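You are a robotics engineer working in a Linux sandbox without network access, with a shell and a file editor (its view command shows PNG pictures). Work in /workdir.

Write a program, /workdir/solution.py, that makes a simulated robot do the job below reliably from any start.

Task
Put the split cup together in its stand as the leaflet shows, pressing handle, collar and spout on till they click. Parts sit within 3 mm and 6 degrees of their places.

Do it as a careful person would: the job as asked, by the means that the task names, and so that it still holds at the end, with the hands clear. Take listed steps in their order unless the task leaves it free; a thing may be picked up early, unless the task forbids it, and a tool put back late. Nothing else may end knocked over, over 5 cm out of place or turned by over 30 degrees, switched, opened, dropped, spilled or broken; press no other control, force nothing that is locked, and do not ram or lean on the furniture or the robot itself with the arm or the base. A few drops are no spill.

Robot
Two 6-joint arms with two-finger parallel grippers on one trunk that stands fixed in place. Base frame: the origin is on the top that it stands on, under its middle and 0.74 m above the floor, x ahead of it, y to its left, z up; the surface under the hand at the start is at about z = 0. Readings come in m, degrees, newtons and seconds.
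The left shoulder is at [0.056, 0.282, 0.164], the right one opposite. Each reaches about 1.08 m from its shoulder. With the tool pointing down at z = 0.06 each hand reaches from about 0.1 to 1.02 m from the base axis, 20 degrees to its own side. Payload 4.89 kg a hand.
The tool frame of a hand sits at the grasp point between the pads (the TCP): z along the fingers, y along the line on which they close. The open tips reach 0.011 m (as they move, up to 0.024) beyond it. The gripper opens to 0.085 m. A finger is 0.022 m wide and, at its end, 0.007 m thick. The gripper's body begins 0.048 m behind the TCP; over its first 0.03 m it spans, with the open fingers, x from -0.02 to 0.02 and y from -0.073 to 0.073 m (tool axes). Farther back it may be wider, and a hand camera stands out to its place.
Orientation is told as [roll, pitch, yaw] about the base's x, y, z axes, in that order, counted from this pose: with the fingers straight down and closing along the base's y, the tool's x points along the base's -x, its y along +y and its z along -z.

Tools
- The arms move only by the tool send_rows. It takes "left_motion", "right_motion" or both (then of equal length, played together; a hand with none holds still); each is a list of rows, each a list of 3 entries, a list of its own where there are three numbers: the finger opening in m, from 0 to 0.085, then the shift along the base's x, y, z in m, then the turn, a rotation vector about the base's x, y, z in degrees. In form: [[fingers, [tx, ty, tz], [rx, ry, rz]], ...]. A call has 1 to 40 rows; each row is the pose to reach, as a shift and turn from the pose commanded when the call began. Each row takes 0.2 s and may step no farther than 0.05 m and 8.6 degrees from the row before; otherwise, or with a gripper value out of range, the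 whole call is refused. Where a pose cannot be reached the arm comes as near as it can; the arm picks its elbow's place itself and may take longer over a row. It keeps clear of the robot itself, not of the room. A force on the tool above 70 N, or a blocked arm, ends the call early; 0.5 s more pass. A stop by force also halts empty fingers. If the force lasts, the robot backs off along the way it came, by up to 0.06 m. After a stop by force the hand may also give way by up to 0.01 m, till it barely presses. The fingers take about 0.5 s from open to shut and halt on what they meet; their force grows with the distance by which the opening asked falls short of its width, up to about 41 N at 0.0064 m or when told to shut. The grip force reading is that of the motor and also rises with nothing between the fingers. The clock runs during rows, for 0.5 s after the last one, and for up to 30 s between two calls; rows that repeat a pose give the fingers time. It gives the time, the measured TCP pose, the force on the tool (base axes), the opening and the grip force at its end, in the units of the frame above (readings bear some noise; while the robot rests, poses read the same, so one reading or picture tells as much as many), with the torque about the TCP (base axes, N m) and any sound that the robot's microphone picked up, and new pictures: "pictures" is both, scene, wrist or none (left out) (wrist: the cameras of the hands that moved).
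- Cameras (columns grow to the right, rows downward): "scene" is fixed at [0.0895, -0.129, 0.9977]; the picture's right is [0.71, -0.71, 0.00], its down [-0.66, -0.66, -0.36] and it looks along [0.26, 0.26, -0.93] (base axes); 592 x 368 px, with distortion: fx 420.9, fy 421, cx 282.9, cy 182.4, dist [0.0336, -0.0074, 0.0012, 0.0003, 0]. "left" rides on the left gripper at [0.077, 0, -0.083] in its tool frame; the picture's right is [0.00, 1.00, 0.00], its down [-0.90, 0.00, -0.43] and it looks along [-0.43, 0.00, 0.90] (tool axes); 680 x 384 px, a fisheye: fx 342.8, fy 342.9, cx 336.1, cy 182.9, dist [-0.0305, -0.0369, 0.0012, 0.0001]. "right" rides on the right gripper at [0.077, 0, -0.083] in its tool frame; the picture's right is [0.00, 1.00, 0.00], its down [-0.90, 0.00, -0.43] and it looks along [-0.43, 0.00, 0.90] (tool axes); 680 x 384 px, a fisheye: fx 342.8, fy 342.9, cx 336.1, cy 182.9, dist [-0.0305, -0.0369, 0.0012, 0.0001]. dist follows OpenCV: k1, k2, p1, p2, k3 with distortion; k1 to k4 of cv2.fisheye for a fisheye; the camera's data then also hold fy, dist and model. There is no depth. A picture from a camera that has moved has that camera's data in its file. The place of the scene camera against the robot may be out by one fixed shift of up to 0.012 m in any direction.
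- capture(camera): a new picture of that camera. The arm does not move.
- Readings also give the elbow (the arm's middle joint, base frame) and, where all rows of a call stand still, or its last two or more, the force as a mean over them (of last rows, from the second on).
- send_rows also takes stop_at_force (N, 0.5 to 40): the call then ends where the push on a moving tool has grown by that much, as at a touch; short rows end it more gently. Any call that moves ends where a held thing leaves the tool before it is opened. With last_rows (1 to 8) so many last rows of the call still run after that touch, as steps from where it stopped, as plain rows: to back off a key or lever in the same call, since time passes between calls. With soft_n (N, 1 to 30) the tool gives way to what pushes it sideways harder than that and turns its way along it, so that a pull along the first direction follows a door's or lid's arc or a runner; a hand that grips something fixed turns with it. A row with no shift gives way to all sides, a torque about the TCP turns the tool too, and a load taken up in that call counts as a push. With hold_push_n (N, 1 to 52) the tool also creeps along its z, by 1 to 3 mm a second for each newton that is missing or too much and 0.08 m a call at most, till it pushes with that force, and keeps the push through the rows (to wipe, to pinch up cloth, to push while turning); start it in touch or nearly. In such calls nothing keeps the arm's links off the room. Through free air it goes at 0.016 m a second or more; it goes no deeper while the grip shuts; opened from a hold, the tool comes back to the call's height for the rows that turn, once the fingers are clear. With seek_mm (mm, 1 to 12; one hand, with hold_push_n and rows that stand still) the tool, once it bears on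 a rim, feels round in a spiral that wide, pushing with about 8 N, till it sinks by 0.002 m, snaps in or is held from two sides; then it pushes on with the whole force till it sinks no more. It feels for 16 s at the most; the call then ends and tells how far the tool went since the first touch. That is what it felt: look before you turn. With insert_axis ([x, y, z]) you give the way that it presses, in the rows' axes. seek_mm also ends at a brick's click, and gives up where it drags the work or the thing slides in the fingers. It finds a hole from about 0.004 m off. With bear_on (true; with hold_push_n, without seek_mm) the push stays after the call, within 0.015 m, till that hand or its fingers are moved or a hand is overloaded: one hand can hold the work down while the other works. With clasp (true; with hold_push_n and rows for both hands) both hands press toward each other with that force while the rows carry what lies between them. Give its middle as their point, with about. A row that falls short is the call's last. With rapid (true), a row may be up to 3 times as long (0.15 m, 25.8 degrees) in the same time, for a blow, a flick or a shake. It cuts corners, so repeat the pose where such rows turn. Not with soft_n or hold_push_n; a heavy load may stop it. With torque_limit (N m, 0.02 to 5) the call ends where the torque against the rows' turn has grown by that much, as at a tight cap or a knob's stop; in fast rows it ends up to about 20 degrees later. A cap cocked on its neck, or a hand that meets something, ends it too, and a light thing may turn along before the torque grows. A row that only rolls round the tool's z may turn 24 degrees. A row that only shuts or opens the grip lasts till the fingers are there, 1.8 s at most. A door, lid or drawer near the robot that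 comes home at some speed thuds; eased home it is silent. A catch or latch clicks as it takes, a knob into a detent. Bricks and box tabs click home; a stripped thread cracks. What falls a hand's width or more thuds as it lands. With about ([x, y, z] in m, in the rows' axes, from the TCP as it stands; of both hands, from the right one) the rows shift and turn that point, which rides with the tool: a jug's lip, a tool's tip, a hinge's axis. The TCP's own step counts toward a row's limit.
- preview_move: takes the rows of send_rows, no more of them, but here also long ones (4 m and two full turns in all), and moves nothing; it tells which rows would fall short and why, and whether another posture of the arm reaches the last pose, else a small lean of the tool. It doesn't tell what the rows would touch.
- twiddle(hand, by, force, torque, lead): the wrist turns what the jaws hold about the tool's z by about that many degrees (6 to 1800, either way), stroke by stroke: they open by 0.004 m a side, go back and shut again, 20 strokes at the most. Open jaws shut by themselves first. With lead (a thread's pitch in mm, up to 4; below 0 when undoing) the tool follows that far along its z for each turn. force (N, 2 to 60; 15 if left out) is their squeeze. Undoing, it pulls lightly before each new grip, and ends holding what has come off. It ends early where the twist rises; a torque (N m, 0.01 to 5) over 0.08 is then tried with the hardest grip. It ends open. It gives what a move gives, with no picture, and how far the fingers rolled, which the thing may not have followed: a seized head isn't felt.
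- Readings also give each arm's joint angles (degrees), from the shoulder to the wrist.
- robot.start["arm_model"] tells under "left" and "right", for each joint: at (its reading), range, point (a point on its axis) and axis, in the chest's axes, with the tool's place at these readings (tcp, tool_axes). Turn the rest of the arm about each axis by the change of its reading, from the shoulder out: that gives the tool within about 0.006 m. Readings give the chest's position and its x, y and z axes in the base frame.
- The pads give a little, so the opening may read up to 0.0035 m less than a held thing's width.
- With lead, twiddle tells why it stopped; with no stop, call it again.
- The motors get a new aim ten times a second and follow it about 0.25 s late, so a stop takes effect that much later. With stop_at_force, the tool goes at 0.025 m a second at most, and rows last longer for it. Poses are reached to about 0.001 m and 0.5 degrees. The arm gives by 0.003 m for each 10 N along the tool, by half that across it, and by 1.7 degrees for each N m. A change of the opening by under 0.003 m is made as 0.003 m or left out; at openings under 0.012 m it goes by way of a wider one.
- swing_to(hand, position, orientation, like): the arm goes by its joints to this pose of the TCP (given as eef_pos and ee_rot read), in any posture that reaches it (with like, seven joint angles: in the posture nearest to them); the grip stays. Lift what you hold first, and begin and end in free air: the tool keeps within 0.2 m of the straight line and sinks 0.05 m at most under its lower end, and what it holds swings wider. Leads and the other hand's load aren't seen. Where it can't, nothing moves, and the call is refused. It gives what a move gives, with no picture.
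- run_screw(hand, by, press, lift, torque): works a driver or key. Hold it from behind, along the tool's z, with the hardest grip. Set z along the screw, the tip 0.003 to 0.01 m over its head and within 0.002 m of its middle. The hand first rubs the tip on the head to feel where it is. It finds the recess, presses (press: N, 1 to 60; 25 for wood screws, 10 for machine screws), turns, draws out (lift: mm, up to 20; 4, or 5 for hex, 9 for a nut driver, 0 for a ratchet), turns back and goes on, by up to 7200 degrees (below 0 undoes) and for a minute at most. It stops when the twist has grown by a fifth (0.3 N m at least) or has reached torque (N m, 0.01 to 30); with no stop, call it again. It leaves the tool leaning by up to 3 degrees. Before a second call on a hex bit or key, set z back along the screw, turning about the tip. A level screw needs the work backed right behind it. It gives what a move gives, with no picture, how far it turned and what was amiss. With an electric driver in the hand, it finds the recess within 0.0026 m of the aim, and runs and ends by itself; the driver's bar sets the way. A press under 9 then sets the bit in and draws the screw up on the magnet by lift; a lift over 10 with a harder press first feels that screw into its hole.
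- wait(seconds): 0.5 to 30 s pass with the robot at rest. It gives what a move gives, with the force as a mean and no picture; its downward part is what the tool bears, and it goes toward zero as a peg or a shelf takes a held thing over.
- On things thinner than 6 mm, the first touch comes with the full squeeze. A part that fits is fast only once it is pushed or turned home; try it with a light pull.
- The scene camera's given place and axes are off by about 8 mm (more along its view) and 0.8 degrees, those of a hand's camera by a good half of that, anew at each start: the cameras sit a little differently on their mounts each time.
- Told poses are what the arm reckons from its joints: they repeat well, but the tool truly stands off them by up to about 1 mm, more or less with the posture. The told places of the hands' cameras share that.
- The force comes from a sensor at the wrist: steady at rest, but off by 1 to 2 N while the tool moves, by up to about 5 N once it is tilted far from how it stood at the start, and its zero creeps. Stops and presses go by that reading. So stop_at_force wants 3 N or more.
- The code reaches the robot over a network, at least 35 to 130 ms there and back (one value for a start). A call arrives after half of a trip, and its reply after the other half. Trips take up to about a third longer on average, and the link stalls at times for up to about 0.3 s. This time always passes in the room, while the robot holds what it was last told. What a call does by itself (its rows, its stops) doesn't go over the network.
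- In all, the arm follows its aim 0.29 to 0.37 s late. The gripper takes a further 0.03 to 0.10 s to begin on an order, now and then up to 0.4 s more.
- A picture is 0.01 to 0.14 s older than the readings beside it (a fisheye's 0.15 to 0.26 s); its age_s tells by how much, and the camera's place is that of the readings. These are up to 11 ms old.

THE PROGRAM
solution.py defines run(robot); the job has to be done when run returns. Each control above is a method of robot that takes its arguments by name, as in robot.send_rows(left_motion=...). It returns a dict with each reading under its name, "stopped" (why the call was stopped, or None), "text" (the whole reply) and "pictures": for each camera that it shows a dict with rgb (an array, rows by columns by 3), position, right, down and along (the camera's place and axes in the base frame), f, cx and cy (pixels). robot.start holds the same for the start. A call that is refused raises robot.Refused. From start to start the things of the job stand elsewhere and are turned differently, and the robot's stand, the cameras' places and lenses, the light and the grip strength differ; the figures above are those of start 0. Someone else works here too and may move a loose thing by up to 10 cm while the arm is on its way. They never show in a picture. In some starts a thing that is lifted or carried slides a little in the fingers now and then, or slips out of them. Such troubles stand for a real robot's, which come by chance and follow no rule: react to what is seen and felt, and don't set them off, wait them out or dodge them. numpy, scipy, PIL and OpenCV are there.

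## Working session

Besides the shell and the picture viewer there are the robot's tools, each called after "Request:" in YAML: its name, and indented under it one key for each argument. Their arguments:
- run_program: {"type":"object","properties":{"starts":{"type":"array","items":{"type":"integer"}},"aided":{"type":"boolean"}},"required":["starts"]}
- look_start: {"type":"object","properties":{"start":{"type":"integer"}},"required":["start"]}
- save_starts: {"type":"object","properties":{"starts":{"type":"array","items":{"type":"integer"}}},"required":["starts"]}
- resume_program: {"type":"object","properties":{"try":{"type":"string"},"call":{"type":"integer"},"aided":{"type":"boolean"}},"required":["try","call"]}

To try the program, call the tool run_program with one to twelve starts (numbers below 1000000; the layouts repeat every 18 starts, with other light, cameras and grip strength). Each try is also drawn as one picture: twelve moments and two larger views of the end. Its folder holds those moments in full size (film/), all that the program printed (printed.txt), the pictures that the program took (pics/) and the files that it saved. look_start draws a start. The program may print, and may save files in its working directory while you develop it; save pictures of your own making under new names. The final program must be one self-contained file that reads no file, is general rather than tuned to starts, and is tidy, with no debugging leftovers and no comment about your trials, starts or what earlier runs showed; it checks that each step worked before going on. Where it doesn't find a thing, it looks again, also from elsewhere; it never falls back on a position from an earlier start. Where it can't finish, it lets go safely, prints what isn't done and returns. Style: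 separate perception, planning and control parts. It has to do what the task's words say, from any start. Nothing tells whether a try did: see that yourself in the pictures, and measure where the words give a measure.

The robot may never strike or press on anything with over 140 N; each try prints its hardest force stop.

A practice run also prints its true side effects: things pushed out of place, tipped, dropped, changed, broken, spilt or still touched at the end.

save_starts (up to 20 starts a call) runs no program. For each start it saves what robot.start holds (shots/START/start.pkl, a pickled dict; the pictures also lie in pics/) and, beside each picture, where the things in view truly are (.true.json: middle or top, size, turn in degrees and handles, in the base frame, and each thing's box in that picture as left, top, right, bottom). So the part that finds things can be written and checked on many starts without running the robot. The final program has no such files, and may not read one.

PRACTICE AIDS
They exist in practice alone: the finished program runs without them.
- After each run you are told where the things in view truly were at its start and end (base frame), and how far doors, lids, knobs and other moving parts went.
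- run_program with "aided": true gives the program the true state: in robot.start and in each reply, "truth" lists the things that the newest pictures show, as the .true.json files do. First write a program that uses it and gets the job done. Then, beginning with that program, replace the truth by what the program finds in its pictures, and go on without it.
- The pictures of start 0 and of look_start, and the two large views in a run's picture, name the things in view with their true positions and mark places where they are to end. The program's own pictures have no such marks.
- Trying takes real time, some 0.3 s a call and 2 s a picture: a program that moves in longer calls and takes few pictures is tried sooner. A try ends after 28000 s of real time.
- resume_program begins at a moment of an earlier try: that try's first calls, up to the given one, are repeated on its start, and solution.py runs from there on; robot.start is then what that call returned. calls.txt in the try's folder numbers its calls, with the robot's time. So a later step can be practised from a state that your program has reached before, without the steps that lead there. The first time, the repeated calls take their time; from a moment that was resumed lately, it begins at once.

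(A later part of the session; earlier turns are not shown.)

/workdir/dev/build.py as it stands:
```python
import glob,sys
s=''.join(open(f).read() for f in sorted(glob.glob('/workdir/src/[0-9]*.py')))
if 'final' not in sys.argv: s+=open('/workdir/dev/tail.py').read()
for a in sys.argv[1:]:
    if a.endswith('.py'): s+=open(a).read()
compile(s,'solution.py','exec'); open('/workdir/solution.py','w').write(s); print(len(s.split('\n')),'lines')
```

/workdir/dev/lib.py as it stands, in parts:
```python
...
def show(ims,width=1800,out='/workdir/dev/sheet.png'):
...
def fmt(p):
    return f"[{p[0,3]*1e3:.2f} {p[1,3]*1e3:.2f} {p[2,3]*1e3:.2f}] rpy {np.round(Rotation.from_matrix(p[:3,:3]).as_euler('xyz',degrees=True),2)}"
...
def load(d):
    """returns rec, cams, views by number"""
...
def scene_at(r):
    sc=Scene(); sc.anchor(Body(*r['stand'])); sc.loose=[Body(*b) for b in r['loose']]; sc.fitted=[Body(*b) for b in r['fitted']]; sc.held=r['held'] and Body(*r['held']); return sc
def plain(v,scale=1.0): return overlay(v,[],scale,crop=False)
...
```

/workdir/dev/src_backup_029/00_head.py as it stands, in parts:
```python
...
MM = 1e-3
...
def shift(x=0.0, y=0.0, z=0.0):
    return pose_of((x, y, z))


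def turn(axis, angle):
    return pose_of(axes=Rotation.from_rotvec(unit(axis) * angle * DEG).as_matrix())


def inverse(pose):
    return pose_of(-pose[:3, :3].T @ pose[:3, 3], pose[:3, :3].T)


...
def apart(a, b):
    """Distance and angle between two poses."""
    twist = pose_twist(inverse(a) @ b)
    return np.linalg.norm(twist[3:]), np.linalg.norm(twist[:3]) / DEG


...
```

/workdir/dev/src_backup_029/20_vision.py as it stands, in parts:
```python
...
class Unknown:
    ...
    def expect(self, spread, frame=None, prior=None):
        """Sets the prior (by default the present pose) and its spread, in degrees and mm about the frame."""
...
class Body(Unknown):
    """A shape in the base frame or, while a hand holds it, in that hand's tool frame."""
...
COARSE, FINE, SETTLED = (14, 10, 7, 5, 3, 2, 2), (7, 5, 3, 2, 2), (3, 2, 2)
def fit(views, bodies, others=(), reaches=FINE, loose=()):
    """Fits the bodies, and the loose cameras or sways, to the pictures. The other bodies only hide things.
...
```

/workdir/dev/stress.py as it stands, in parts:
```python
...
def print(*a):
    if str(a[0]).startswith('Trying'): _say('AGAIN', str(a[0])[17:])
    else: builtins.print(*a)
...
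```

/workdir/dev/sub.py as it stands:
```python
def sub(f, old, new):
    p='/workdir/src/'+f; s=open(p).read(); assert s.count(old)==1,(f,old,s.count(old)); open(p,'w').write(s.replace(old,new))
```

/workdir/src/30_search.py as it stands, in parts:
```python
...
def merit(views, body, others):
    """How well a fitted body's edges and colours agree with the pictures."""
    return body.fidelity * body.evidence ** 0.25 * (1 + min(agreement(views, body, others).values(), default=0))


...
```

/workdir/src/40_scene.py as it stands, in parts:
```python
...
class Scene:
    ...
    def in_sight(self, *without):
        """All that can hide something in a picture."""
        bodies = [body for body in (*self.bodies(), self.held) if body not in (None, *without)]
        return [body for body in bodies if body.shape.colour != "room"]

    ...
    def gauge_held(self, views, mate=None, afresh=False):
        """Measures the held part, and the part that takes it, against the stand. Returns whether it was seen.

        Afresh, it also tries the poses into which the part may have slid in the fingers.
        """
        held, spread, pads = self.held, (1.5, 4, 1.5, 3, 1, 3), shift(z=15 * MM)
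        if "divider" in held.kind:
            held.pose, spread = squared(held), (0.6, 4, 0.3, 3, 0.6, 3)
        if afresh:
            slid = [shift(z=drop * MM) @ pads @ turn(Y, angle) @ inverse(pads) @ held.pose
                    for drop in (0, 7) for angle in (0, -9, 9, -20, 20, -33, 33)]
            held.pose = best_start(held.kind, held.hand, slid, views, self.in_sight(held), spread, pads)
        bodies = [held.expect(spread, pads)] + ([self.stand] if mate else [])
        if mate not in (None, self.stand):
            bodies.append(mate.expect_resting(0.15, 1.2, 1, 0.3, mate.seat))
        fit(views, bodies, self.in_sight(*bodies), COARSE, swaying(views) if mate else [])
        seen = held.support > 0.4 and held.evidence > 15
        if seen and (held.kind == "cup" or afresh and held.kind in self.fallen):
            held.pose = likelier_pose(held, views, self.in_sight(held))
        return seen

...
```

```bash
cd /workdir && head -75 runs/030_start121/log.txt | cut -c1-230
```

```text
  #1 t=2.6 l n=9 g=85 d=[-160.6  -27.9    5.8] r=25  -> [343.2 220.1 312.8] F [1.7, -0.1, 0.5] gap 85.2/0.1 
  #4 t=6.5 r n=10 g=85 d=[-170.1   61.9   40.1] r=25  -> [ 343.  -220.3  312. ] F [0.5, 1.2, -0.5] gap 85.2/0.1 
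STAND stand [292.1 66.4 22.7] rpy [  0.    0.4 -89.6] sup 0.99 ev 305  {}
  #7 t=13.7 l n=19 g=85 d=[-51.3 -78.5 -94.6] r=92  -> [291.8 141.1 218.3] F [0.1, 0.2, 0.2] gap 85.2/0.0 
  #10 t=18.8 l n=16 g=85 d=[-46.5 -51.6  -3.3] r=74  -> [245.1  90.2 214.6] F [-1.0, 0.6, -0.4] gap 85.2/0.1 
  #13 t=25.2 l n=22 g=85 d=[-12.9  75.8 -45.3] r=119  -> [232.7 165.4 169.4] F [-0.8, -0.5, 0.6] gap 85.2/0.2 
  #14 t=26.5 l n=3 g=85 d=[-0.3  0.3 -0.7] r=2  -> [231.9 165.8 168.5] F [-0.9, -0.1, 0.2] gap 85.2/0.1 
  #17 t=30.9 l n=12 g=85 d=[188.  119.1 101.3] r=48  -> [419.8 284.7 269.7] F [-0.3, -0.2, 0.0] gap 85.2/0.1 
  #18 t=35.5 r n=19 g=85 d=[-50.9 212.3 -94.5] r=92  -> [292.6  -7.8 217.7] F [-0.1, -0.7, -0.1] gap 85.2/0.1 
  #21 t=40.7 r n=16 g=85 d=[-47.1  51.6  -3.5] r=74  -> [244.8  43.7 214.1] F [-0.5, -0.7, -0.4] gap 85.2/0.0 
MISHAP there is no clear way for the right arm
MISHAP there is no clear way for the right arm
MISHAP there is no clear way for the right arm
MISHAP there is no clear way for the right arm
  #24 t=46.8 r n=21 g=85 d=[-25.  -32.  -37.5] r=115  -> [220.8  11.4 177. ] F [-0.4, -0.5, 0.3] gap 85.2/0.0 
  #25 t=49.2 r n=8 g=85 d=[-9.  -7.1 -8.4] r=33  -> [211.7   4.9 168.3] F [-0.8, 0.8, 0.7] gap 85.2/0.1 
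  #28 t=54.3 r n=16 g=85 d=[ 208.6 -289.7  101.7] r=22  -> [ 419.1 -285.3  269.8] F [-0.6, 0.9, -0.4] gap 85.2/0.0 
STAND stand [293.6 60.2 23.1] rpy [ -0.  -0. -90.] sup 0.94 ev 2243  {'left': array([-0.35, -0.53,  0.37, -2.41,  0.22,  1.08]), 'right': array([-0.27,  0.15, -0.08, -1.2 , -1.99, -0.36])}
FIND v[0, 1, 2, 3, 4, 5, 6, 7] 8.3s cup ['cup [140.0 210.6 7.1] rpy [ -9.    1.7 100.4] sup 0.75 ev 1287 vs truth [-0.4  0.6  0.6] tilt 9']
FIND v[0, 1, 2, 3, 4, 5, 6, 7] 1.2s collar ['collar [328.7 226.9 9.2] rpy [-0.1  0.2 -1.2] sup 0.86 ev 1683 vs truth [0.7 0.9 0.2] tilt 0']
FIND v[0, 1, 2, 3, 4, 5, 6, 7] 2.4s handle ['handle [171.9 443.7 17.8] rpy [ 89.1  -0.2 -25.8] sup 0.88 ev 427 vs truth [-0.4  0.3  0. ] tilt 90']
FIND v[0, 1, 2, 3, 4, 5, 6, 7] 2.3s spout ['spout [398.6 362.9 41.5] rpy [ -1.2  -0.4 -89.9] sup 0.63 ev 322 vs truth [1.4 2.6 0.3] tilt 0']
FIND v[0, 1, 2, 3, 4, 5, 6, 7] 1.9s lid ['lid [433.9 60.2 10.6] rpy [-0.   0.9  1.8] sup 0.76 ev 955 vs truth [1.1 0.2 0.3] tilt 0']
FIND v[0, 1, 2, 3, 4, 5, 6, 7] 0.5s long divider ['long divider [233.2 -139.9 9.3] rpy [ 2.3 -0.2 90. ] sup 0.76 ev 575 vs truth [ 0.7 -0.  -0.2] tilt 2']
FIND v[0, 1, 2, 3, 4, 5, 6, 7] 0.8s medium divider ['medium divider [323.8 -140.4 9.4] rpy [ 2.1  0.2 90.1] sup 0.89 ev 835 vs truth [ 1.2 -0.3 -0.1] tilt 2']
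FIND v[0, 1, 2, 3, 4, 5, 6, 7] 0.7s medium divider ['medium divider [414.3 -140.7 9.6] rpy [ 1.8  0.4 90. ] sup 0.90 ev 862 vs truth [ 1.4 -0.4  0.1] tilt 2']
FIND v[0, 1, 2, 3, 4, 5, 6, 7] 1.1s short divider ['short divider [368.8 -270.4 9.8] rpy [ 2.1 -0.2 89.9] sup 0.88 ev 610 vs truth [ 1.2 -0.6  0.2] tilt 2']
FIND v[0, 1, 2, 3, 4, 5, 6, 7] 0.6s short divider ['short divider [278.8 -270.4 9.2] rpy [ 2.1 -0.1 90.3] sup 0.86 ev 434 vs truth [ 1.2 -0.4 -0.3] tilt 2']
  #29 t=85.4 l n=17 g=14 d=[-261.7  -66.7 -123.7] r=80  -> [158.2 218.7 146.6] F [-0.8, 0.1, 0.2] gap 13.2/0.1 
PLAN cup 0.6s ('left', 'grasp', '[0.0 -40.9 84.4] rpy [180.   0.   0.]', 'w', 4.7, 'lean 9')
TRACK v8 True cup [140.4 211.0 6.8] rpy [ -9.1   1.5 100.5] sup 0.69 ev 541 vs truth [0.1 0.8 0.3] tilt 9
  #32 t=89.0 l n=7 g=14 d=[  3.9  -0.2 -22.1] r=0  -> [162.2 217.7 124.5] F [-0.8, 0.3, 0.3] gap 13.2/0.1 
  #33 t=91.8 l n=10 g=14 d=[  4.5   0.2 -27.7] r=0 {'stop_at_force': 8} -> [166.8 218.3  96.8] F [-0.7, 0.2, 0.7] gap 13.2/0.0 
  #34 t=93.3 l n=3 g=0 d=[0. 0. 0.] r=0  -> [166.7 218.3  96.9] F [-1.1, 0.7, 1.3] gap 4.8/43.3 
  #35 t=96.8 l n=14 g=0 d=[ 0.  0. 45.] r=0 {'stop_at_force': 35} -> [166.5 218.6 141.2] F [-0.7, 0.2, -1.1] gap 4.8/43.0 
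SEAT [293.6 60.2 23.1] rpy [ -0.  -0. -90.] lean 0
  #36 t=102.6 l n=24 g=0 d=[  62.5 -104.1   92.3] r=118  -> [229.5 114.4 233.6] F [-0.1, 0.6, -0.5] gap 4.8/43.9 
  #37 t=105.9 l n=13 g=0 d=[ 23.5 -54.1 -91.3] r=51  -> [252.8  60.1 142.7] F [-0.2, 0.3, -0.4] gap 4.8/43.1 
WATCH 0.1s 11 [array([  22.83,    0.06,  120.08,  114.46,   62.19, -102.  ])]
  #38 t=111.2 r n=22 g=85 d=[-61.2 241.  -95.6] r=118  -> [358.8 -44.4 174.2] F [-0.9, 1.6, 0.3] gap 85.2/0.1 
  #39 t=112.7 r n=4 g=85 d=[-9.3 13.9 -4.9] r=7  -> [349.7 -29.8 169.6] F [-1.3, 1.5, -0.7] gap 85.2/0.1 
HELD v[9, 10] True cup [0.3 -41.2 84.6] rpy [179.8  -0.5   0.8] sup 0.64 ev 433 vs truth [0.2 0.3 0.3] tilt 0 at [294.2 59.6 58.3] rpy [ -0.1   0.4 -90.9] mate [293.6 60.2 23.1] rpy [ -0.  -0. -90.] 0.82 4.3s
  #43 t=120.3 l n=6 g=0 d=[-0.7  0.5 -9. ] r=1  -> [252.1  60.1 133.8] F [0.1, 0.0, -0.2] gap 4.8/43.1 
HELD v[11, 12] True cup [-0.0 -41.1 84.6] rpy [179.7  -0.7   0.9] sup 0.65 ev 438 vs truth [ 0.2 -0.1  0.1] tilt 1 at [292.9 59.9 49.1] rpy [ -0.5   0.1 -89.9] mate [293.6 60.2 23.1] rpy [ -0.  -0. -90.] 0.79 0.4s
  #47 t=123.8 l n=5 g=0 d=[-0.   0.1 -3.2] r=0  -> [252.2  61.  130.3] F [-0.2, -0.2, -0.2] gap 4.8/43.0 
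  #48 t=124.9 l n=2 g=0 d=[-0.  -0.3  0. ] r=0  -> [252.   60.4 130.4] F [-0.5, 0.0, -0.4] gap 4.8/43.5 
  #49 t=126.0 l n=2 g=0 d=[0.1 0.1 0. ] r=0  -> [252.   60.4 130.4] F [-0.2, -0.1, -0.6] gap 4.8/42.8 
  #50 t=127.2 l n=2 g=0 d=[0.1 0.1 0. ] r=0  -> [252.   60.4 130.4] F [-0.5, -0.4, -0.5] gap 4.8/43.0 
  #51 t=130.1 l n=11 g=0 d=[  0.   0. -10.] r=0 {'stop_at_force': 6} -> [251.9  60.1 120.4] F [-0.5, 0.6, -0.2] gap 4.8/42.7 
  #52 t=131.3 l n=9 g=0 d=[  0.    0.  -14.9] r=0 {'stop_at_force': 6} -> [252.2  60.4 119.7] F [-0.9, 0.8, -0.7] gap 4.8/42.7 stopped in row 3 (left hand): TOUCH
  #53 t=149.5 l n=3 g=0 d=[0. 0. 0.] r=0 {'hold_push_n': 8, 'seek_mm': 3, 'insert_axis': [0, 0, -1]} -> [247.9  60.  107.6] F [1.0, 2.6, 5.6] gap 4.8/42.6 the left tool went since the first touch: [-0.0039, -0.0002, -0.0003]
LOWER cup True height 1.3
  #54 t=151.4 l n=3 g=14 d=[0. 0. 0.] r=0  -> [247.9  60.  107.6] F [-0.1, 0.0, 0.0] gap 14.0/0.0 
  #55 t=154.2 l n=10 g=14 d=[-1.7  0.2 50. ] r=0  -> [245.   60.  155.1] F [-0.3, 0.3, 0.0] gap 14.0/0.0 
PLACED v[13, 14] True cup [293.6 59.7 22.9] rpy [  0.2   0.3 -91. ] sup 0.73 ev 481 vs truth [ 2.5  0.5 -0.1] tilt 0
  #59 t=161.6 l n=18 g=14 d=[175.1 225.  114.9] r=90  -> [420.8 284.6 269.7] F [-0.1, -0.5, 0.5] gap 14.0/0.1 
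  #60 t=165.2 r n=14 g=12 d=[-110.9  -93.   -29.1] r=54  -> [ 238.1 -123.4  140.6] F [0.2, 0.2, -0.3] gap 12.4/0.2 
PLAN long divider 1.1s ('right', 'grasp', '[4.2 0.0 82.8] rpy [180. -15. 180.]', 'w', 3.0, 'lean 15')
TRACK v15 True long divider [233.6 -140.7 8.8] rpy [ 1.9  0.1 90. ] sup 0.79 ev 350 vs truth [ 0.9 -0.7 -0.7] tilt 2
  #63 t=168.6 r n=7 g=12 d=[ -1.1  -5.9 -21.8] r=0  -> [ 237.5 -128.4  119.2] F [0.2, 0.2, 0.4] gap 12.4/0.0 
  #64 t=171.3 r n=10 g=12 d=[ -1.   -7.5 -27.2] r=0 {'stop_at_force': 8} -> [ 236.8 -136.5   91.9] F [0.6, 0.2, -0.6] gap 12.4/0.0 
  #65 t=172.9 r n=3 g=0 d=[0. 0. 0.] r=0  -> [ 236.6 -136.5   91.9] F [-0.9, 0.3, -0.4] gap 2.8/40.4 
  #66 t=176.4 r n=14 g=0 d=[ 0.  0. 45.] r=0 {'stop_at_force': 35} -> [ 236.2 -136.7  136.3] F [0.4, -0.3, -1.3] gap 2.8/40.0 
SEAT [293.6 59.7 26.9] rpy [-0.2 -0.3 89. ] lean 15
  #67 t=179.8 r n=12 g=0 d=[ 56.9 200.   64.2] r=2  -> [293.   63.6 201.2] F [0.7, -0.1, -0.7] gap 2.8/40.7 
WATCH 0.1s 10 [array([ 40.99, -52.83, 141.46, 116.79,  92.3 ,   4.19])]
  #68 t=184.2 l n=17 g=14 d=[-248.9 -126.3   -5.8] r=46  -> [171.2 158.4 263.9] F [-1.4, 0.2, -0.5] gap 14.0/0.0 
  #69 t=185.9 l n=3 g=85 d=[0. 0. 0.] r=0  -> [171.2 158.4 263.8] F [-1.1, 0.1, -0.5] gap 84.8/0.1 
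HELD v[16, 17] True long divider [-18.3 -0.9 79.8] rpy [-179.9   14.5 -180. ] sup 0.79 ev 143 vs truth [1.1 1.  1. ] tilt 0 at [294.2 60.9 119.5] rpy [-0.2  0.2 88.9] mate [292.9 59.7 22.9] rpy [  0.   -0.  -90.6] 0.74 2.3s
  #73 t=191.7 r n=7 g=0 d=[ -1.3  -1.4 -10.1] r=0  -> [291.8  62.3 190.7] F [0.6, -0.7, 0.0] gap 2.8/40.6 
HELD v[18, 19] True long divider [-18.1 -1.1 80.0] rpy [180.   14.5 180. ] sup 0.81 ev 144 vs truth [0.9 0.6 1.3] tilt 0 at [293.1 59.5 108.8] rpy [-0.3  0.2 89.5] mate [292.9 59.6 22.9] rpy [  0.   -0.  -90.6] 0.70 0.6s
  #77 t=195.3 r n=5 g=0 d=[ 0.   0.1 -2.9] r=0  -> [291.9  62.4 187.6] F [0.4, -0.6, -0.2] gap 2.8/40.2 
  #78 t=196.5 r n=2 g=0 d=[ 0.2 -0.1  0. ] r=0  -> [291.9  62.4 187.7] F [0.5, -0.6, -0.2] gap 2.8/40.9 
  #79 t=197.6 r n=2 g=0 d=[ 0.2 -0.1  0. ] r=0  -> [291.9  62.4 187.7] F [0.6, -0.6, -0.2] gap 2.8/40.1 
  #80 t=198.8 r n=2 g=0 d=[ 0.2 -0.1  0. ] r=0  -> [292.8  61.9 187.4] F [0.1, -0.1, -0.2] gap 2.8/41.1 
```

```bash
cd /workdir && cat > dev/m.py <<'EOF'
exec(open('/workdir/dev/lib.py').read())
d='runs/030_start121'; rec,cams,V=load(d)
st=rec[0][1]
print(st['arm_model']['left']['point'])
ims=[plain(V[n],1.2) for n in (56,57,58)]
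ims.append(cv2.resize(np.ascontiguousarray(np.asarray(st['pictures']['scene']['rgb'])[:,:,::-1]),None,fx=1.3,fy=1.3))
show(ims)
EOF
python3 dev/m.py; ls runs/030_start121/film
```

```text
[[0.06, 0.42, 0.0], [0.0482, 0.2825, 0.0], [0.0482, 0.2825, 0.0], [0.0261, 0.4159, 0.4237], [0.4148, 0.3825, 0.3849], [0.4039, 0.256, 0.3849], [0.5036, 0.2476, 0.285]]
00_0s.png
01_25s.png
02_47s.png
03_103s.png
04_149s.png
05_195s.png
06_245s.png
07_311s.png
08_389s.png
09_517s.png
10_639s.png
11_774s.png
```

View /workdir/dev/sheet.png

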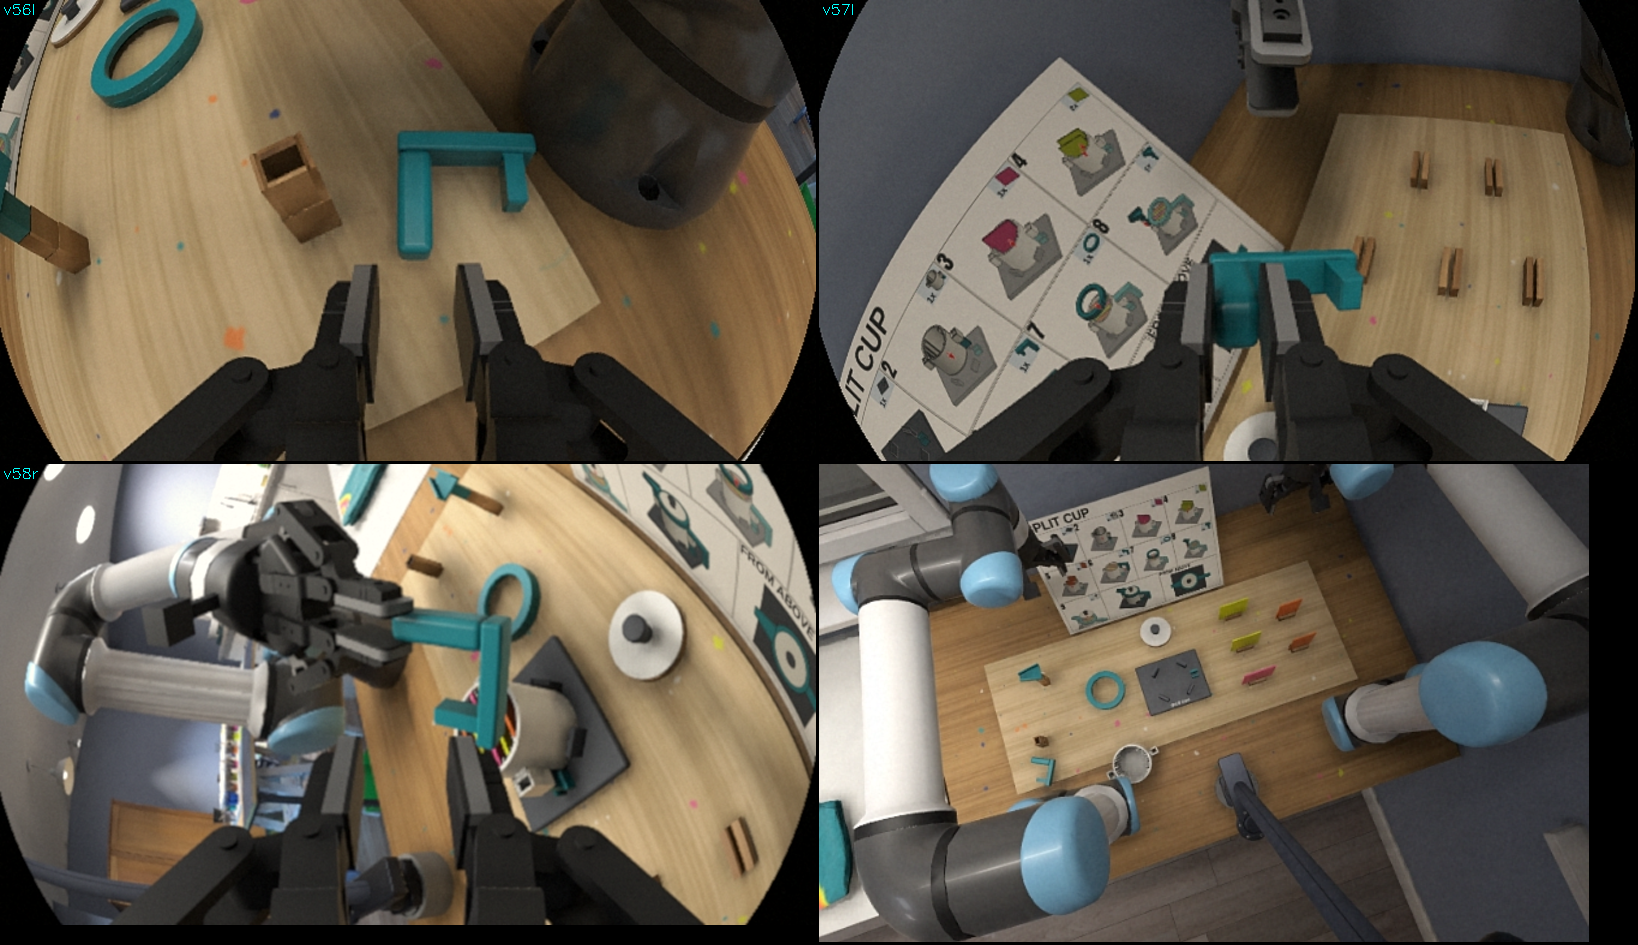

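```bash
cd /workdir && cat > dev/m.py <<'EOF'
exec(open('/workdir/dev/lib.py').read())
d='runs/030_start121'; rec,cams,V=load(d); ims=[]
for k,r in rec:
    if k=='gauge_held' and r['held'][0]=='handle' and r['args'][0][0][1] in (57,):
        sc=scene_at(r); a=r['args']; views=[V[x[1]] for x in a[0]]; held=sc.held; pads=shift(z=15*MM); spread=(1.5,4,1.5,3,1,3)
        others=sc.in_sight(held)
        for drop in (0,7,14):
          for angle in (0,-33,33,-48,48,-62,62):
            p=shift(z=drop*MM)@pads@turn(Y,angle)@inverse(pads)@held.pose
            t=Body('handle',p,held.hand).expect(spread,pads); fit(views,[t],others,COARSE)
            print(drop,angle,fmt(t.pose),'sup %.2f merit %.2f'%(t.support,merit(views,t,others)),np.round(apart(held.pose,t.pose)[1]))
        print([t for t in views[0].truth if 'handle' in t['name']])
EOF
python3 dev/m.py
```

```text
0 0 [-0.23 44.61 28.99] rpy [-43.26   0.13 -89.98] sup 0.03 merit 0.05 2.0
0 -33 [-8.50 43.81 33.97] rpy [-12.94   1.12 -89.98] sup 0.14 merit 0.46 32.0
0 33 [9.33 44.52 26.11] rpy [-78.84  -0.14 -90.12] sup 0.02 merit 0.03 34.0
0 -48 [-13.65 43.73 30.73] rpy [  8.24   1.57 -89.79] sup 0.44 merit 2.24 53.0
0 48 [11.41 44.63 22.87] rpy [-92.28   0.08 -89.84] sup 0.02 merit 0.02 47.0
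0 -62 [-11.21 43.16 32.52] rpy [ 14.18   2.72 -89.53] sup 0.58 merit 3.16 59.0
0 62 [13.67 44.69 19.15] rpy [-107.18    0.12  -89.64] sup 0.01 merit 0.02 62.0
7 0 [3.78 44.39 35.10] rpy [-45.51  -0.04 -90.11] sup 0.03 merit 0.05 1.0
7 -33 [-8.54 44.00 37.15] rpy [ -9.24   0.87 -90.27] sup 0.21 merit 0.72 36.0
7 33 [9.51 44.32 31.50] rpy [-78.01   0.13 -89.89] sup 0.02 merit 0.03 33.0
7 -48 [-15.11 43.93 37.14] rpy [ 12.01   2.3  -89.87] sup 0.74 merit 4.28 57.0
7 48 [12.93 44.17 30.59] rpy [-94.02   0.12 -90.18] sup 0.04 merit 0.07 49.0
7 -62 [-13.69 43.55 37.29] rpy [ 14.6    2.35 -89.93] sup 0.72 merit 4.21 60.0
7 62 [13.15 44.84 26.46] rpy [-106.97   -0.17  -89.91] sup 0.03 merit 0.07 62.0
14 0 [1.33 45.13 41.31] rpy [-44.54  -0.42 -89.98] sup 0.06 merit 0.10 1.0
14 -33 [-13.65 43.39 40.62] rpy [ -7.88   0.86 -88.5 ] sup 0.22 merit 0.83 37.0
14 33 [9.35 44.03 37.96] rpy [-79.19   0.14 -89.98] sup 0.07 merit 0.13 34.0
14 -48 [-15.14 43.92 37.15] rpy [ 11.95   2.16 -89.94] sup 0.75 merit 4.28 57.0
14 48 [11.41 44.27 35.47] rpy [-93.27   0.08 -90.06] sup 0.06 merit 0.09 48.0
14 -62 [-13.47 43.46 37.27] rpy [ 14.98   2.16 -90.02] sup 0.68 merit 4.06 60.0
14 62 [11.61 44.54 32.18] rpy [-105.96   -0.12  -90.15] sup 0.04 merit 0.06 61.0
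[{'name': 'cup handle', 'centre': [0.389, 0.008, 0.221], 'size': [0.063, 0.018, 0.056], 'yaw': 27.0, 'tilt': 124, 'foot_top_z': [0.187, 0.254]}]
```

```bash
cd /workdir && python3 - <<'EOF'
exec(open('/workdir/dev/sub.py').read())
sub('40_scene.py','for angle in (0, -9, 9, -20, 20, -33, 33)]','for angle in (0, -9, 9, -20, 20, -33, 33, -48, 48, -65, 65)]')
EOF
df -h /workdir | tail -1; du -sh runs; timeout 500 dev/emu2.sh drop 100 116; python3 dev/build.py final; awk 'length>120' solution.py | wc -l; python3 -m pyflakes solution.py 2>&1 | head
```

```text
/dev/vda        252G  6.1G   76G   8% /
4.6G	runs
100 L10 ok 15s medium divider fell at [ 0.427 -0.135  0.011] up [0. 1. 0.]  {'HO-med': 1}
101 L11 ok 14s spout fell at [0.434 0.364 0.019] up [ 0.22 -0.96  0.19] {'the spout had to be dragged clear first.': 1} {'DRAG': 1, 'HO-spo': 1}
102 L12 ok 13s lid fell at [ 0.439 -0.066  0.029] up [ 0.34 -0.51 -0.79]  {'HO-lid': 1}
103 L13 ok 14s long divider fell at [ 0.266 -0.084  0.011] up [ 0. -1.  0.]  {'HO-lon': 1, 'HO-han': 1}
104 L14 ok 13s medium divider fell at [ 0.226 -0.07   0.011] up [0. 1. 0.]  {'HO-med': 1, 'HO-han': 1}
105 L15 ok 16s handle fell at [ 0.25  -0.05   0.018] up [0.   1.   0.01] {'the handle had to be dragged clear first.': 1} {'DRAG': 1}
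106 L16 ok 13s long divider fell at [ 0.255 -0.079  0.011] up [0. 1. 0.]  {'HO-lon': 1, 'HO-han': 1}
107 L17 ok 11s collar fell at [0.493 0.236 0.057] up [-0.75  0.66 -0.  ]  {'HO-col': 1}
108 L0 ok 16s cup fell at [0.22  0.113 0.052] up [ 0.32  0.95 -0.  ]  {'HO-cup': 1, 'HO-han': 1}
109 L1 ok 13s long divider fell at [0.217 0.038 0.011] up [0. 1. 0.]  {'HO-lon': 1, 'HO-han': 1}
110 L2 ok 18s long divider fell at [ 0.231 -0.143  0.011] up [ 0. -1.  0.]  {'HO-lon': 1, 'HO-han': 1}
111 L3 ok 13s lid fell at [0.49  0.073 0.029] up [-0.24 -0.57 -0.79]  {'HO-lid': 1}
112 L4 ok 15s collar fell at [0.175 0.059 0.017] up [-0.  0. -1.]  {'HO-han': 1, 'HO-col': 1}
113 L5 ok 12s handle fell at [0.25  0.348 0.018] up [ 0.   -1.    0.01]  {'HO-han': 1}
114 L6 ok 12s collar fell at [0.404 0.235 0.017] up [-0.  0. -1.]  {'HO-col': 1}
115 L7 ok 17s medium divider fell at [0.186 0.052 0.011] up [0. 1. 0.]  {'HO-med': 1}
2211 lines
0
python3.13: No module named pyflakes
```

```bash
cd /workdir && OMP_NUM_THREADS=1 timeout 570 python3 dev/reg.py gauge_held 'runs/019_start4[247]' 'runs/019_start5[0-3]' 'runs/020_*' 'runs/021_*' 2>&1 | cut -c1-220
```

```text
gauge_held    collar          n= 26 ok= 26 home= 26 sup min 0.58 med 0.71 ev min 271 agree min 1.00 bias [ 0.1  0.4 -0. ] sd [0.4 0.5 0.4] max [1.  1.6 0.7] []
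gauge_held    cup             n= 30 ok= 30 home= 30 sup min 0.45 med 0.71 ev min 215 agree min 1.00 bias [ 0.6 -0.   0.4] sd [0.4 0.5 0.4] max [1.2 1.5 1.1] []
gauge_held    handle          n= 35 ok= 35 home= 35 sup min 0.70 med 0.79 ev min  86 agree min 1.00 bias [ 0.  -0.4  0.4] sd [0.6 0.6 0.5] max [1.3 1.2 1.4] []
gauge_held    lid             n= 26 ok= 26 home= 26 sup min 0.61 med 0.70 ev min 152 agree min 1.00 bias [ 0.2  0.7 -0.5] sd [0.3 0.4 0.4] max [0.9 1.6 1.2] []
gauge_held    long divider    n= 27 ok= 27 home= 27 sup min 0.72 med 0.82 ev min 130 agree min 1.00 bias [ 0.  -0.1  0.4] sd [0.4 0.4 0.3] max [1.  1.2 1.1] []
gauge_held    medium divider  n= 54 ok= 54 home= 54 sup min 0.65 med 0.82 ev min 141 agree min 1.00 bias [ 0.1 -0.1  0.5] sd [0.4 0.4 0.4] max [1.6 1.  1.4] []
gauge_held    short divider   n= 59 ok= 59 home= 59 sup min 0.60 med 0.79 ev min 105 agree min 1.00 bias [ 0.1 -0.1  0.6] sd [0.4 0.4 0.4] max [1.  1.1 1.7] []
gauge_held    spout           n= 27 ok= 27 home= 27 sup min 0.54 med 0.74 ev min 149 agree min 1.00 bias [ 0.7  0.6 -0.3] sd [0.4 0.4 0.4] max [1.3 1.3 1.5] []
```

```bash
cd /workdir && python3 dev/build.py final && cp solution.py dev/solution_031.py && tail -5 solution.py
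```

```text
2211 lines
        print(f"Stopped, as a calculation failed: {error!r}.")
    job.finish()
    if job.unheard:
        print("In place, but not heard to click: " + ", ".join(job.unheard))
    print("Not fitted: " + ", ".join(step.kind for step in job.to_do) if job.to_do else "The cup is put together.")
```

Request:
run_program:
  starts: [126,127,128,129,130,131,132,133,134,135,136,137]
  aided: false

```text
start 126: the program ran to its end; ended at 665 s after 335 calls; force stops 0; side effects: none; picture: runs/031_start126/film.png
truly, at the start (base frame, m): split cup middle [0.215, 0.282, 0.049], turned -74.0 degrees; long divider middle [0.284, -0.14, 0.047], turned -90.0 degrees; medium divider middle [0.374, -0.14, 0.047], turned -90.0 degrees; medium divider middle [0.464, -0.14, 0.047], turned -90.0 degrees; short divider middle [0.329, -0.27, 0.047], turned -90.0 degrees; short divider middle [0.419, -0.27, 0.047], turned -90.0 degrees; dust lid middle [0.483, 0.06, 0.026], turned -90.0 degrees; cup handle middle [0.229, 0.434, 0.018], turned 81.0 degrees; cup collar middle [0.372, 0.228, 0.017], turned 16.0 degrees; cup spout middle [0.448, 0.37, 0.076], turned -90.0 degrees; split cup leaflet middle [0.65, 0.077, 0.133], turned -90.0 degrees; split cup board middle [0.373, 0.06, 0.033], turned -90.0 degrees; cup stand middle [0.343, 0.06, 0.026], turned -90.0 degrees
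truly, at the end (base frame, m): split cup middle [0.343, 0.059, 0.063], turned -90.0 degrees; dust lid middle [0.343, 0.059, 0.12], turned -89.0 degrees; cup handle middle [0.343, -0.017, 0.065], turned -89.0 degrees; cup collar middle [0.343, 0.059, 0.103], turned 14.0 degrees; cup spout middle [0.344, 0.125, 0.094], turned -91.0 degrees; cup stand middle [0.343, 0.06, 0.026], turned -90.0 degrees; split cup board middle [0.373, 0.06, 0.033], turned -90.0 degrees; split cup leaflet middle [0.65, 0.077, 0.133], turned -90.0 degrees
The cup is put together.

start 127: the program ran to its end; ended at 796 s after 373 calls; force stops 0; side effects: none; picture: runs/031_start127/film.png
truly, at the start (base frame, m): split cup middle [0.223, 0.222, 0.049], turned -158.0 degrees; long divider middle [0.284, -0.14, 0.047], turned -90.0 degrees; medium divider middle [0.374, -0.14, 0.047], turned -90.0 degrees; medium divider middle [0.464, -0.14, 0.047], turned -90.0 degrees; short divider middle [0.329, -0.27, 0.047], turned -90.0 degrees; short divider middle [0.419, -0.27, 0.047], turned -90.0 degrees; dust lid middle [0.483, 0.06, 0.026], turned -90.0 degrees; cup handle middle [0.22, 0.344, 0.018], turned -79.0 degrees; cup collar middle [0.405, 0.262, 0.017], turned -29.0 degrees; cup spout middle [0.448, 0.37, 0.076], turned -90.0 degrees; split cup leaflet middle [0.652, 0.06, 0.133], turned -90.0 degrees; split cup board middle [0.373, 0.06, 0.033], turned -90.0 degrees; cup stand middle [0.343, 0.06, 0.026], turned -90.0 degrees
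truly, at the end (base frame, m): split cup middle [0.344, 0.06, 0.063], turned -90.0 degrees; dust lid middle [0.343, 0.06, 0.12], turned -83.0 degrees; cup handle middle [0.343, -0.016, 0.065], turned -91.0 degrees; cup collar middle [0.344, 0.06, 0.103], turned -29.0 degrees; cup spout middle [0.344, 0.126, 0.094], turned -92.0 degrees; cup stand middle [0.343, 0.06, 0.026], turned -90.0 degrees; split cup board middle [0.373, 0.06, 0.033], turned -90.0 degrees; split cup leaflet middle [0.652, 0.06, 0.133], turned -90.0 degrees
Trying again, as the part slipped out of the fingers.
The cup is put together.

start 128: the program ran to its end; ended at 738 s after 350 calls; force stops 0; side effects: none; picture: runs/031_start128/film.png
truly, at the start (base frame, m): split cup middle [0.177, 0.181, 0.046], turned -38.0 degrees; long divider middle [0.285, -0.19, 0.047], turned -90.0 degrees; medium divider middle [0.375, -0.19, 0.047], turned -90.0 degrees; medium divider middle [0.465, -0.19, 0.047], turned -90.0 degrees; short divider middle [0.33, -0.32, 0.047], turned -90.0 degrees; short divider middle [0.42, -0.32, 0.047], turned -90.0 degrees; dust lid middle [0.483, 0.01, 0.026], turned -90.0 degrees; cup handle middle [0.234, 0.351, 0.018], turned 23.0 degrees; cup collar middle [0.406, 0.157, 0.017], turned -86.0 degrees; cup spout middle [0.448, 0.32, 0.076], turned -90.0 degrees; split cup leaflet middle [0.651, -0.002, 0.133], turned -90.0 degrees; split cup board middle [0.373, 0.01, 0.033], turned -90.0 degrees; cup stand middle [0.343, 0.01, 0.026], turned -90.0 degrees
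truly, at the end (base frame, m): split cup middle [0.343, 0.01, 0.063], turned -90.0 degrees; dust lid middle [0.343, 0.009, 0.12], turned -88.0 degrees; cup handle middle [0.344, -0.067, 0.065], turned -89.0 degrees; cup collar middle [0.343, 0.01, 0.103], turned -69.0 degrees; cup spout middle [0.343, 0.076, 0.094], turned -90.0 degrees; cup stand middle [0.343, 0.01, 0.026], turned -90.0 degrees; split cup board middle [0.373, 0.01, 0.033], turned -90.0 degrees; split cup leaflet middle [0.651, -0.002, 0.133], turned -90.0 degrees
Trying again, as the part slipped out of the fingers.
The cup is put together.

start 129: the program ran to its end; ended at 634 s after 324 calls; force stops 0; side effects: none; picture: runs/031_start129/film.png
truly, at the start (base frame, m): split cup middle [0.183, 0.215, 0.046], turned 29.0 degrees; long divider middle [0.284, -0.19, 0.047], turned -90.0 degrees; medium divider middle [0.374, -0.19, 0.047], turned -90.0 degrees; medium divider middle [0.464, -0.19, 0.047], turned -90.0 degrees; short divider middle [0.329, -0.32, 0.047], turned -90.0 degrees; short divider middle [0.419, -0.32, 0.047], turned -90.0 degrees; dust lid middle [0.483, 0.01, 0.026], turned -90.0 degrees; cup handle middle [0.306, 0.395, 0.018], turned 77.0 degrees; cup collar middle [0.427, 0.214, 0.017], turned 50.0 degrees; cup spout middle [0.448, 0.32, 0.076], turned -90.0 degrees; split cup leaflet middle [0.652, 0.042, 0.133], turned -90.0 degrees; split cup board middle [0.373, 0.01, 0.033], turned -90.0 degrees; cup stand middle [0.343, 0.01, 0.026], turned -90.0 degrees
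truly, at the end (base frame, m): split cup middle [0.343, 0.009, 0.063], turned -90.0 degrees; dust lid middle [0.343, 0.009, 0.12], turned -88.0 degrees; cup handle middle [0.344, -0.067, 0.065], turned -90.0 degrees; cup collar middle [0.343, 0.009, 0.103], turned 53.0 degrees; cup spout middle [0.343, 0.075, 0.094], turned -90.0 degrees; split cup leaflet middle [0.652, 0.042, 0.133], turned -90.0 degrees; cup stand middle [0.343, 0.01, 0.026], turned -90.0 degrees; split cup board middle [0.373, 0.01, 0.033], turned -90.0 degrees
The cup is put together.

start 130: the program ran to its end; ended at 684 s after 331 calls; force stops 0; side effects: none; picture: runs/031_start130/film.png
truly, at the start (base frame, m): split cup middle [0.199, 0.219, 0.049], turned 171.0 degrees; long divider middle [0.234, -0.14, 0.047], turned -90.0 degrees; medium divider middle [0.324, -0.14, 0.047], turned -90.0 degrees; medium divider middle [0.414, -0.14, 0.047], turned -90.0 degrees; short divider middle [0.279, -0.27, 0.047], turned -90.0 degrees; short divider middle [0.369, -0.27, 0.047], turned -90.0 degrees; dust lid middle [0.433, 0.06, 0.026], turned -90.0 degrees; cup handle middle [0.225, 0.311, 0.018], turned 3.0 degrees; cup collar middle [0.414, 0.266, 0.017], turned -9.0 degrees; cup spout middle [0.398, 0.37, 0.076], turned -90.0 degrees; split cup leaflet middle [0.6, 0.072, 0.133], turned -90.0 degrees
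truly, at the end (base frame, m): split cup middle [0.293, 0.059, 0.063], turned -90.0 degrees; dust lid middle [0.293, 0.059, 0.12], turned -88.0 degrees; cup handle middle [0.293, -0.017, 0.065], turned -91.0 degrees; cup collar middle [0.293, 0.059, 0.103], turned -10.0 degrees; cup spout middle [0.294, 0.125, 0.094], turned -90.0 degrees; split cup leaflet middle [0.6, 0.072, 0.133], turned -90.0 degrees; cup stand middle [0.293, 0.06, 0.026], turned -90.0 degrees; split cup board middle [0.323, 0.06, 0.033], turned -90.0 degrees
The cup is put together.

start 131: the program ran to its end; ended at 783 s after 364 calls; force stops 0; side effects: none; picture: runs/031_start131/film.png
truly, at the start (base frame, m): split cup middle [0.221, 0.234, 0.049], turned -39.0 degrees; long divider middle [0.234, -0.14, 0.047], turned -90.0 degrees; medium divider middle [0.324, -0.14, 0.047], turned -90.0 degrees; medium divider middle [0.414, -0.14, 0.047], turned -90.0 degrees; short divider middle [0.279, -0.27, 0.047], turned -90.0 degrees; short divider middle [0.369, -0.27, 0.047], turned -90.0 degrees; dust lid middle [0.433, 0.06, 0.026], turned -90.0 degrees; cup handle middle [0.209, 0.348, 0.018], turned 12.0 degrees; cup collar middle [0.41, 0.222, 0.017], turned 36.0 degrees; cup spout middle [0.398, 0.37, 0.076], turned -90.0 degrees; split cup leaflet middle [0.598, 0.06, 0.133], turned -90.0 degrees; split cup board middle [0.323, 0.06, 0.033], turned -90.0 degrees; cup stand middle [0.293, 0.06, 0.026], turned -90.0 degrees
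truly, at the end (base frame, m): split cup middle [0.293, 0.059, 0.063], turned -90.0 degrees; dust lid middle [0.293, 0.059, 0.12], turned -91.0 degrees; cup handle middle [0.293, -0.017, 0.065], turned -90.0 degrees; cup collar middle [0.293, 0.059, 0.103], turned 39.0 degrees; cup spout middle [0.293, 0.125, 0.094], turned -90.0 degrees; split cup leaflet middle [0.598, 0.06, 0.133], turned -90.0 degrees; cup stand middle [0.293, 0.06, 0.026], turned -90.0 degrees; split cup board middle [0.323, 0.06, 0.033], turned -90.0 degrees
Trying again, as the part slipped out of the fingers.
Trying again, as the part slipped out of the fingers.
The cup is put together.

start 132: the program ran to its end; ended at 801 s after 371 calls; force stops 0; side effects: none; picture: runs/031_start132/film.png
truly, at the start (base frame, m): split cup middle [0.253, 0.259, 0.049], turned 177.0 degrees; long divider middle [0.284, -0.14, 0.047], turned -90.0 degrees; medium divider middle [0.374, -0.14, 0.047], turned -90.0 degrees; medium divider middle [0.464, -0.14, 0.047], turned -90.0 degrees; short divider middle [0.329, -0.27, 0.047], turned -90.0 degrees; short divider middle [0.419, -0.27, 0.047], turned -90.0 degrees; dust lid middle [0.483, 0.06, 0.026], turned -90.0 degrees; cup handle middle [0.195, 0.149, 0.018], turned 51.0 degrees; cup collar middle [0.433, 0.272, 0.017], turned 150.0 degrees; cup spout middle [0.448, 0.37, 0.076], turned -90.0 degrees; split cup leaflet middle [0.648, 0.06, 0.133], turned -90.0 degrees; split cup board middle [0.373, 0.06, 0.033], turned -90.0 degrees; cup stand middle [0.343, 0.06, 0.026], turned -90.0 degrees
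truly, at the end (base frame, m): split cup middle [0.343, 0.06, 0.063], turned -90.0 degrees; dust lid middle [0.343, 0.059, 0.12], turned -88.0 degrees; cup handle middle [0.343, -0.017, 0.065], turned -90.0 degrees; cup collar middle [0.343, 0.06, 0.103], turned 152.0 degrees; cup spout middle [0.344, 0.126, 0.094], turned -89.0 degrees; cup stand middle [0.343, 0.06, 0.026], turned -90.0 degrees; split cup board middle [0.373, 0.06, 0.033], turned -90.0 degrees; split cup leaflet middle [0.648, 0.06, 0.133], turned -90.0 degrees
Trying again, as the part slipped out of the fingers.
The cup is put together.

start 133: the program ran to its end; ended at 706 s after 330 calls; force stops 0; side effects: none; picture: runs/031_start133/film.png
truly, at the start (base frame, m): split cup middle [0.178, 0.159, 0.049], turned -101.0 degrees; long divider middle [0.235, -0.24, 0.047], turned -90.0 degrees; medium divider middle [0.325, -0.24, 0.047], turned -90.0 degrees; medium divider middle [0.415, -0.24, 0.047], turned -90.0 degrees; short divider middle [0.28, -0.37, 0.047], turned -90.0 degrees; short divider middle [0.37, -0.37, 0.047], turned -90.0 degrees; dust lid middle [0.437, -0.14, 0.025], turned 94.0 degrees; cup handle middle [0.286, 0.215, 0.018], turned 161.0 degrees; cup collar middle [0.41, 0.135, 0.017], turned 100.0 degrees; cup spout middle [0.398, 0.27, 0.076], turned -90.0 degrees; split cup leaflet middle [0.598, -0.04, 0.133], turned -90.0 degrees; split cup board middle [0.323, -0.04, 0.033], turned -90.0 degrees; cup stand middle [0.293, -0.04, 0.026], turned -90.0 degrees
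truly, at the end (base frame, m): split cup middle [0.293, -0.04, 0.063], turned -91.0 degrees; dust lid middle [0.294, -0.04, 0.12], turned 93.0 degrees; cup handle middle [0.293, -0.117, 0.065], turned -91.0 degrees; cup collar middle [0.293, -0.04, 0.103], turned 101.0 degrees; cup spout middle [0.294, 0.026, 0.094], turned -90.0 degrees; split cup leaflet middle [0.598, -0.04, 0.133], turned -90.0 degrees; split cup board middle [0.323, -0.04, 0.033], turned -90.0 degrees; cup stand middle [0.293, -0.04, 0.026], turned -90.0 degrees
The cup is put together.

start 134: the program ran to its end; ended at 803 s after 382 calls; force stops 0; side effects: none; picture: runs/031_start134/film.png
truly, at the start (base frame, m): split cup middle [0.304, 0.463, 0.049], turned -170.0 degrees; long divider middle [0.284, -0.14, 0.047], turned -90.0 degrees; medium divider middle [0.374, -0.14, 0.047], turned -90.0 degrees; medium divider middle [0.464, -0.14, 0.047], turned -90.0 degrees; short divider middle [0.329, -0.27, 0.047], turned -90.0 degrees; short divider middle [0.419, -0.27, 0.047], turned -90.0 degrees; dust lid middle [0.483, 0.06, 0.026], turned -90.0 degrees; cup handle middle [0.216, 0.216, 0.017], turned -90.0 degrees; cup collar middle [0.435, 0.221, 0.017], turned -16.0 degrees; cup spout middle [0.448, 0.37, 0.076], turned -90.0 degrees; split cup leaflet middle [0.648, 0.06, 0.133], turned -90.0 degrees; split cup board middle [0.373, 0.06, 0.033], turned -90.0 degrees; cup stand middle [0.343, 0.06, 0.026], turned -90.0 degrees
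truly, at the end (base frame, m): split cup middle [0.341, 0.059, 0.063], turned -91.0 degrees; dust lid middle [0.342, 0.059, 0.12], turned -90.0 degrees; cup handle middle [0.34, -0.017, 0.065], turned -91.0 degrees; cup collar middle [0.341, 0.059, 0.103], turned -17.0 degrees; cup spout middle [0.342, 0.125, 0.094], turned -91.0 degrees; cup stand middle [0.341, 0.06, 0.026], turned -90.0 degrees; split cup board middle [0.373, 0.06, 0.033], turned -90.0 degrees; split cup leaflet middle [0.648, 0.06, 0.133], turned -90.0 degrees
Trying again, as the short divider is not seen where it was.
The cup is put together.

start 135: the program ran to its end; ended at 725 s after 351 calls; force stops 0; side effects: none; picture: runs/031_start135/film.png
truly, at the start (base frame, m): split cup middle [0.181, 0.211, 0.046], turned 6.0 degrees; long divider middle [0.284, -0.19, 0.047], turned -90.0 degrees; medium divider middle [0.374, -0.19, 0.047], turned -90.0 degrees; medium divider middle [0.464, -0.19, 0.047], turned -90.0 degrees; short divider middle [0.329, -0.32, 0.047], turned -90.0 degrees; short divider middle [0.419, -0.32, 0.047], turned -90.0 degrees; dust lid middle [0.494, -0.083, 0.025], turned -179.0 degrees; cup handle middle [0.229, 0.304, 0.018], turned -158.0 degrees; cup collar middle [0.448, 0.195, 0.017], turned -90.0 degrees; cup spout middle [0.448, 0.32, 0.076], turned -90.0 degrees; split cup leaflet middle [0.648, 0.01, 0.133], turned -90.0 degrees
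truly, at the end (base frame, m): split cup middle [0.343, 0.009, 0.063], turned -90.0 degrees; dust lid middle [0.343, 0.01, 0.12], turned -180.0 degrees; cup handle middle [0.343, -0.067, 0.065], turned -89.0 degrees; cup collar middle [0.343, 0.009, 0.103], turned -89.0 degrees; cup spout middle [0.344, 0.075, 0.094], turned -91.0 degrees; cup stand middle [0.343, 0.01, 0.026], turned -90.0 degrees; split cup board middle [0.373, 0.01, 0.033], turned -90.0 degrees; split cup leaflet middle [0.648, 0.01, 0.133], turned -90.0 degrees
The cup is put together.

start 136: the program ran to its end; ended at 723 s after 349 calls; force stops 0; side effects: none; picture: runs/031_start136/film.png
truly, at the start (base frame, m): split cup middle [0.267, 0.305, 0.049], turned 168.0 degrees; long divider middle [0.284, -0.19, 0.047], turned -90.0 degrees; medium divider middle [0.374, -0.19, 0.047], turned -90.0 degrees; medium divider middle [0.464, -0.19, 0.047], turned -90.0 degrees; short divider middle [0.329, -0.32, 0.047], turned -90.0 degrees; short divider middle [0.419, -0.32, 0.047], turned -90.0 degrees; dust lid middle [0.483, 0.01, 0.026], turned -90.0 degrees; cup handle middle [0.18, 0.218, 0.015], turned 168.0 degrees; cup collar middle [0.475, 0.23, 0.017], turned -16.0 degrees; cup spout middle [0.448, 0.32, 0.076], turned -90.0 degrees; split cup leaflet middle [0.648, 0.01, 0.133], turned -90.0 degrees; split cup board middle [0.373, 0.01, 0.033], turned -90.0 degrees; cup stand middle [0.343, 0.01, 0.026], turned -90.0 degrees
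truly, at the end (base frame, m): split cup middle [0.344, 0.01, 0.063], turned -91.0 degrees; dust lid middle [0.344, 0.009, 0.12], turned -90.0 degrees; cup handle middle [0.343, -0.067, 0.065], turned -90.0 degrees; cup collar middle [0.344, 0.01, 0.103], turned -15.0 degrees; cup spout middle [0.344, 0.076, 0.094], turned -89.0 degrees; cup stand middle [0.343, 0.01, 0.026], turned -90.0 degrees; split cup board middle [0.373, 0.01, 0.033], turned -90.0 degrees; split cup leaflet middle [0.648, 0.01, 0.133], turned -90.0 degrees
The cup is put together.

start 137: the program ran to its end; ended at 655 s after 324 calls; force stops 0; side effects: none; picture: runs/031_start137/film.png
truly, at the start (base frame, m): split cup middle [0.281, 0.31, 0.049], turned -93.0 degrees; long divider middle [0.234, -0.14, 0.047], turned -90.0 degrees; medium divider middle [0.324, -0.14, 0.047], turned -90.0 degrees; medium divider middle [0.414, -0.14, 0.047], turned -90.0 degrees; short divider middle [0.279, -0.27, 0.047], turned -90.0 degrees; short divider middle [0.369, -0.27, 0.047], turned -90.0 degrees; dust lid middle [0.441, -0.035, 0.025], turned 179.0 degrees; cup handle middle [0.169, 0.286, 0.018], turned 80.0 degrees; cup collar middle [0.408, 0.266, 0.017], turned 17.0 degrees; cup spout middle [0.398, 0.37, 0.076], turned -90.0 degrees; split cup leaflet middle [0.598, 0.06, 0.133], turned -90.0 degrees; split cup board middle [0.323, 0.06, 0.033], turned -90.0 degrees; cup stand middle [0.293, 0.06, 0.026], turned -90.0 degrees
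truly, at the end (base frame, m): split cup middle [0.293, 0.059, 0.063], turned -90.0 degrees; dust lid middle [0.293, 0.059, 0.12], turned 179.0 degrees; cup handle middle [0.293, -0.017, 0.065], turned -91.0 degrees; cup collar middle [0.293, 0.059, 0.103], turned 17.0 degrees; cup spout middle [0.294, 0.125, 0.094], turned -92.0 degrees; split cup leaflet middle [0.598, 0.06, 0.133], turned -90.0 degrees; cup stand middle [0.293, 0.06, 0.026], turned -90.0 degrees; split cup board middle [0.323, 0.06, 0.033], turned -90.0 degrees
The cup is put together.
```

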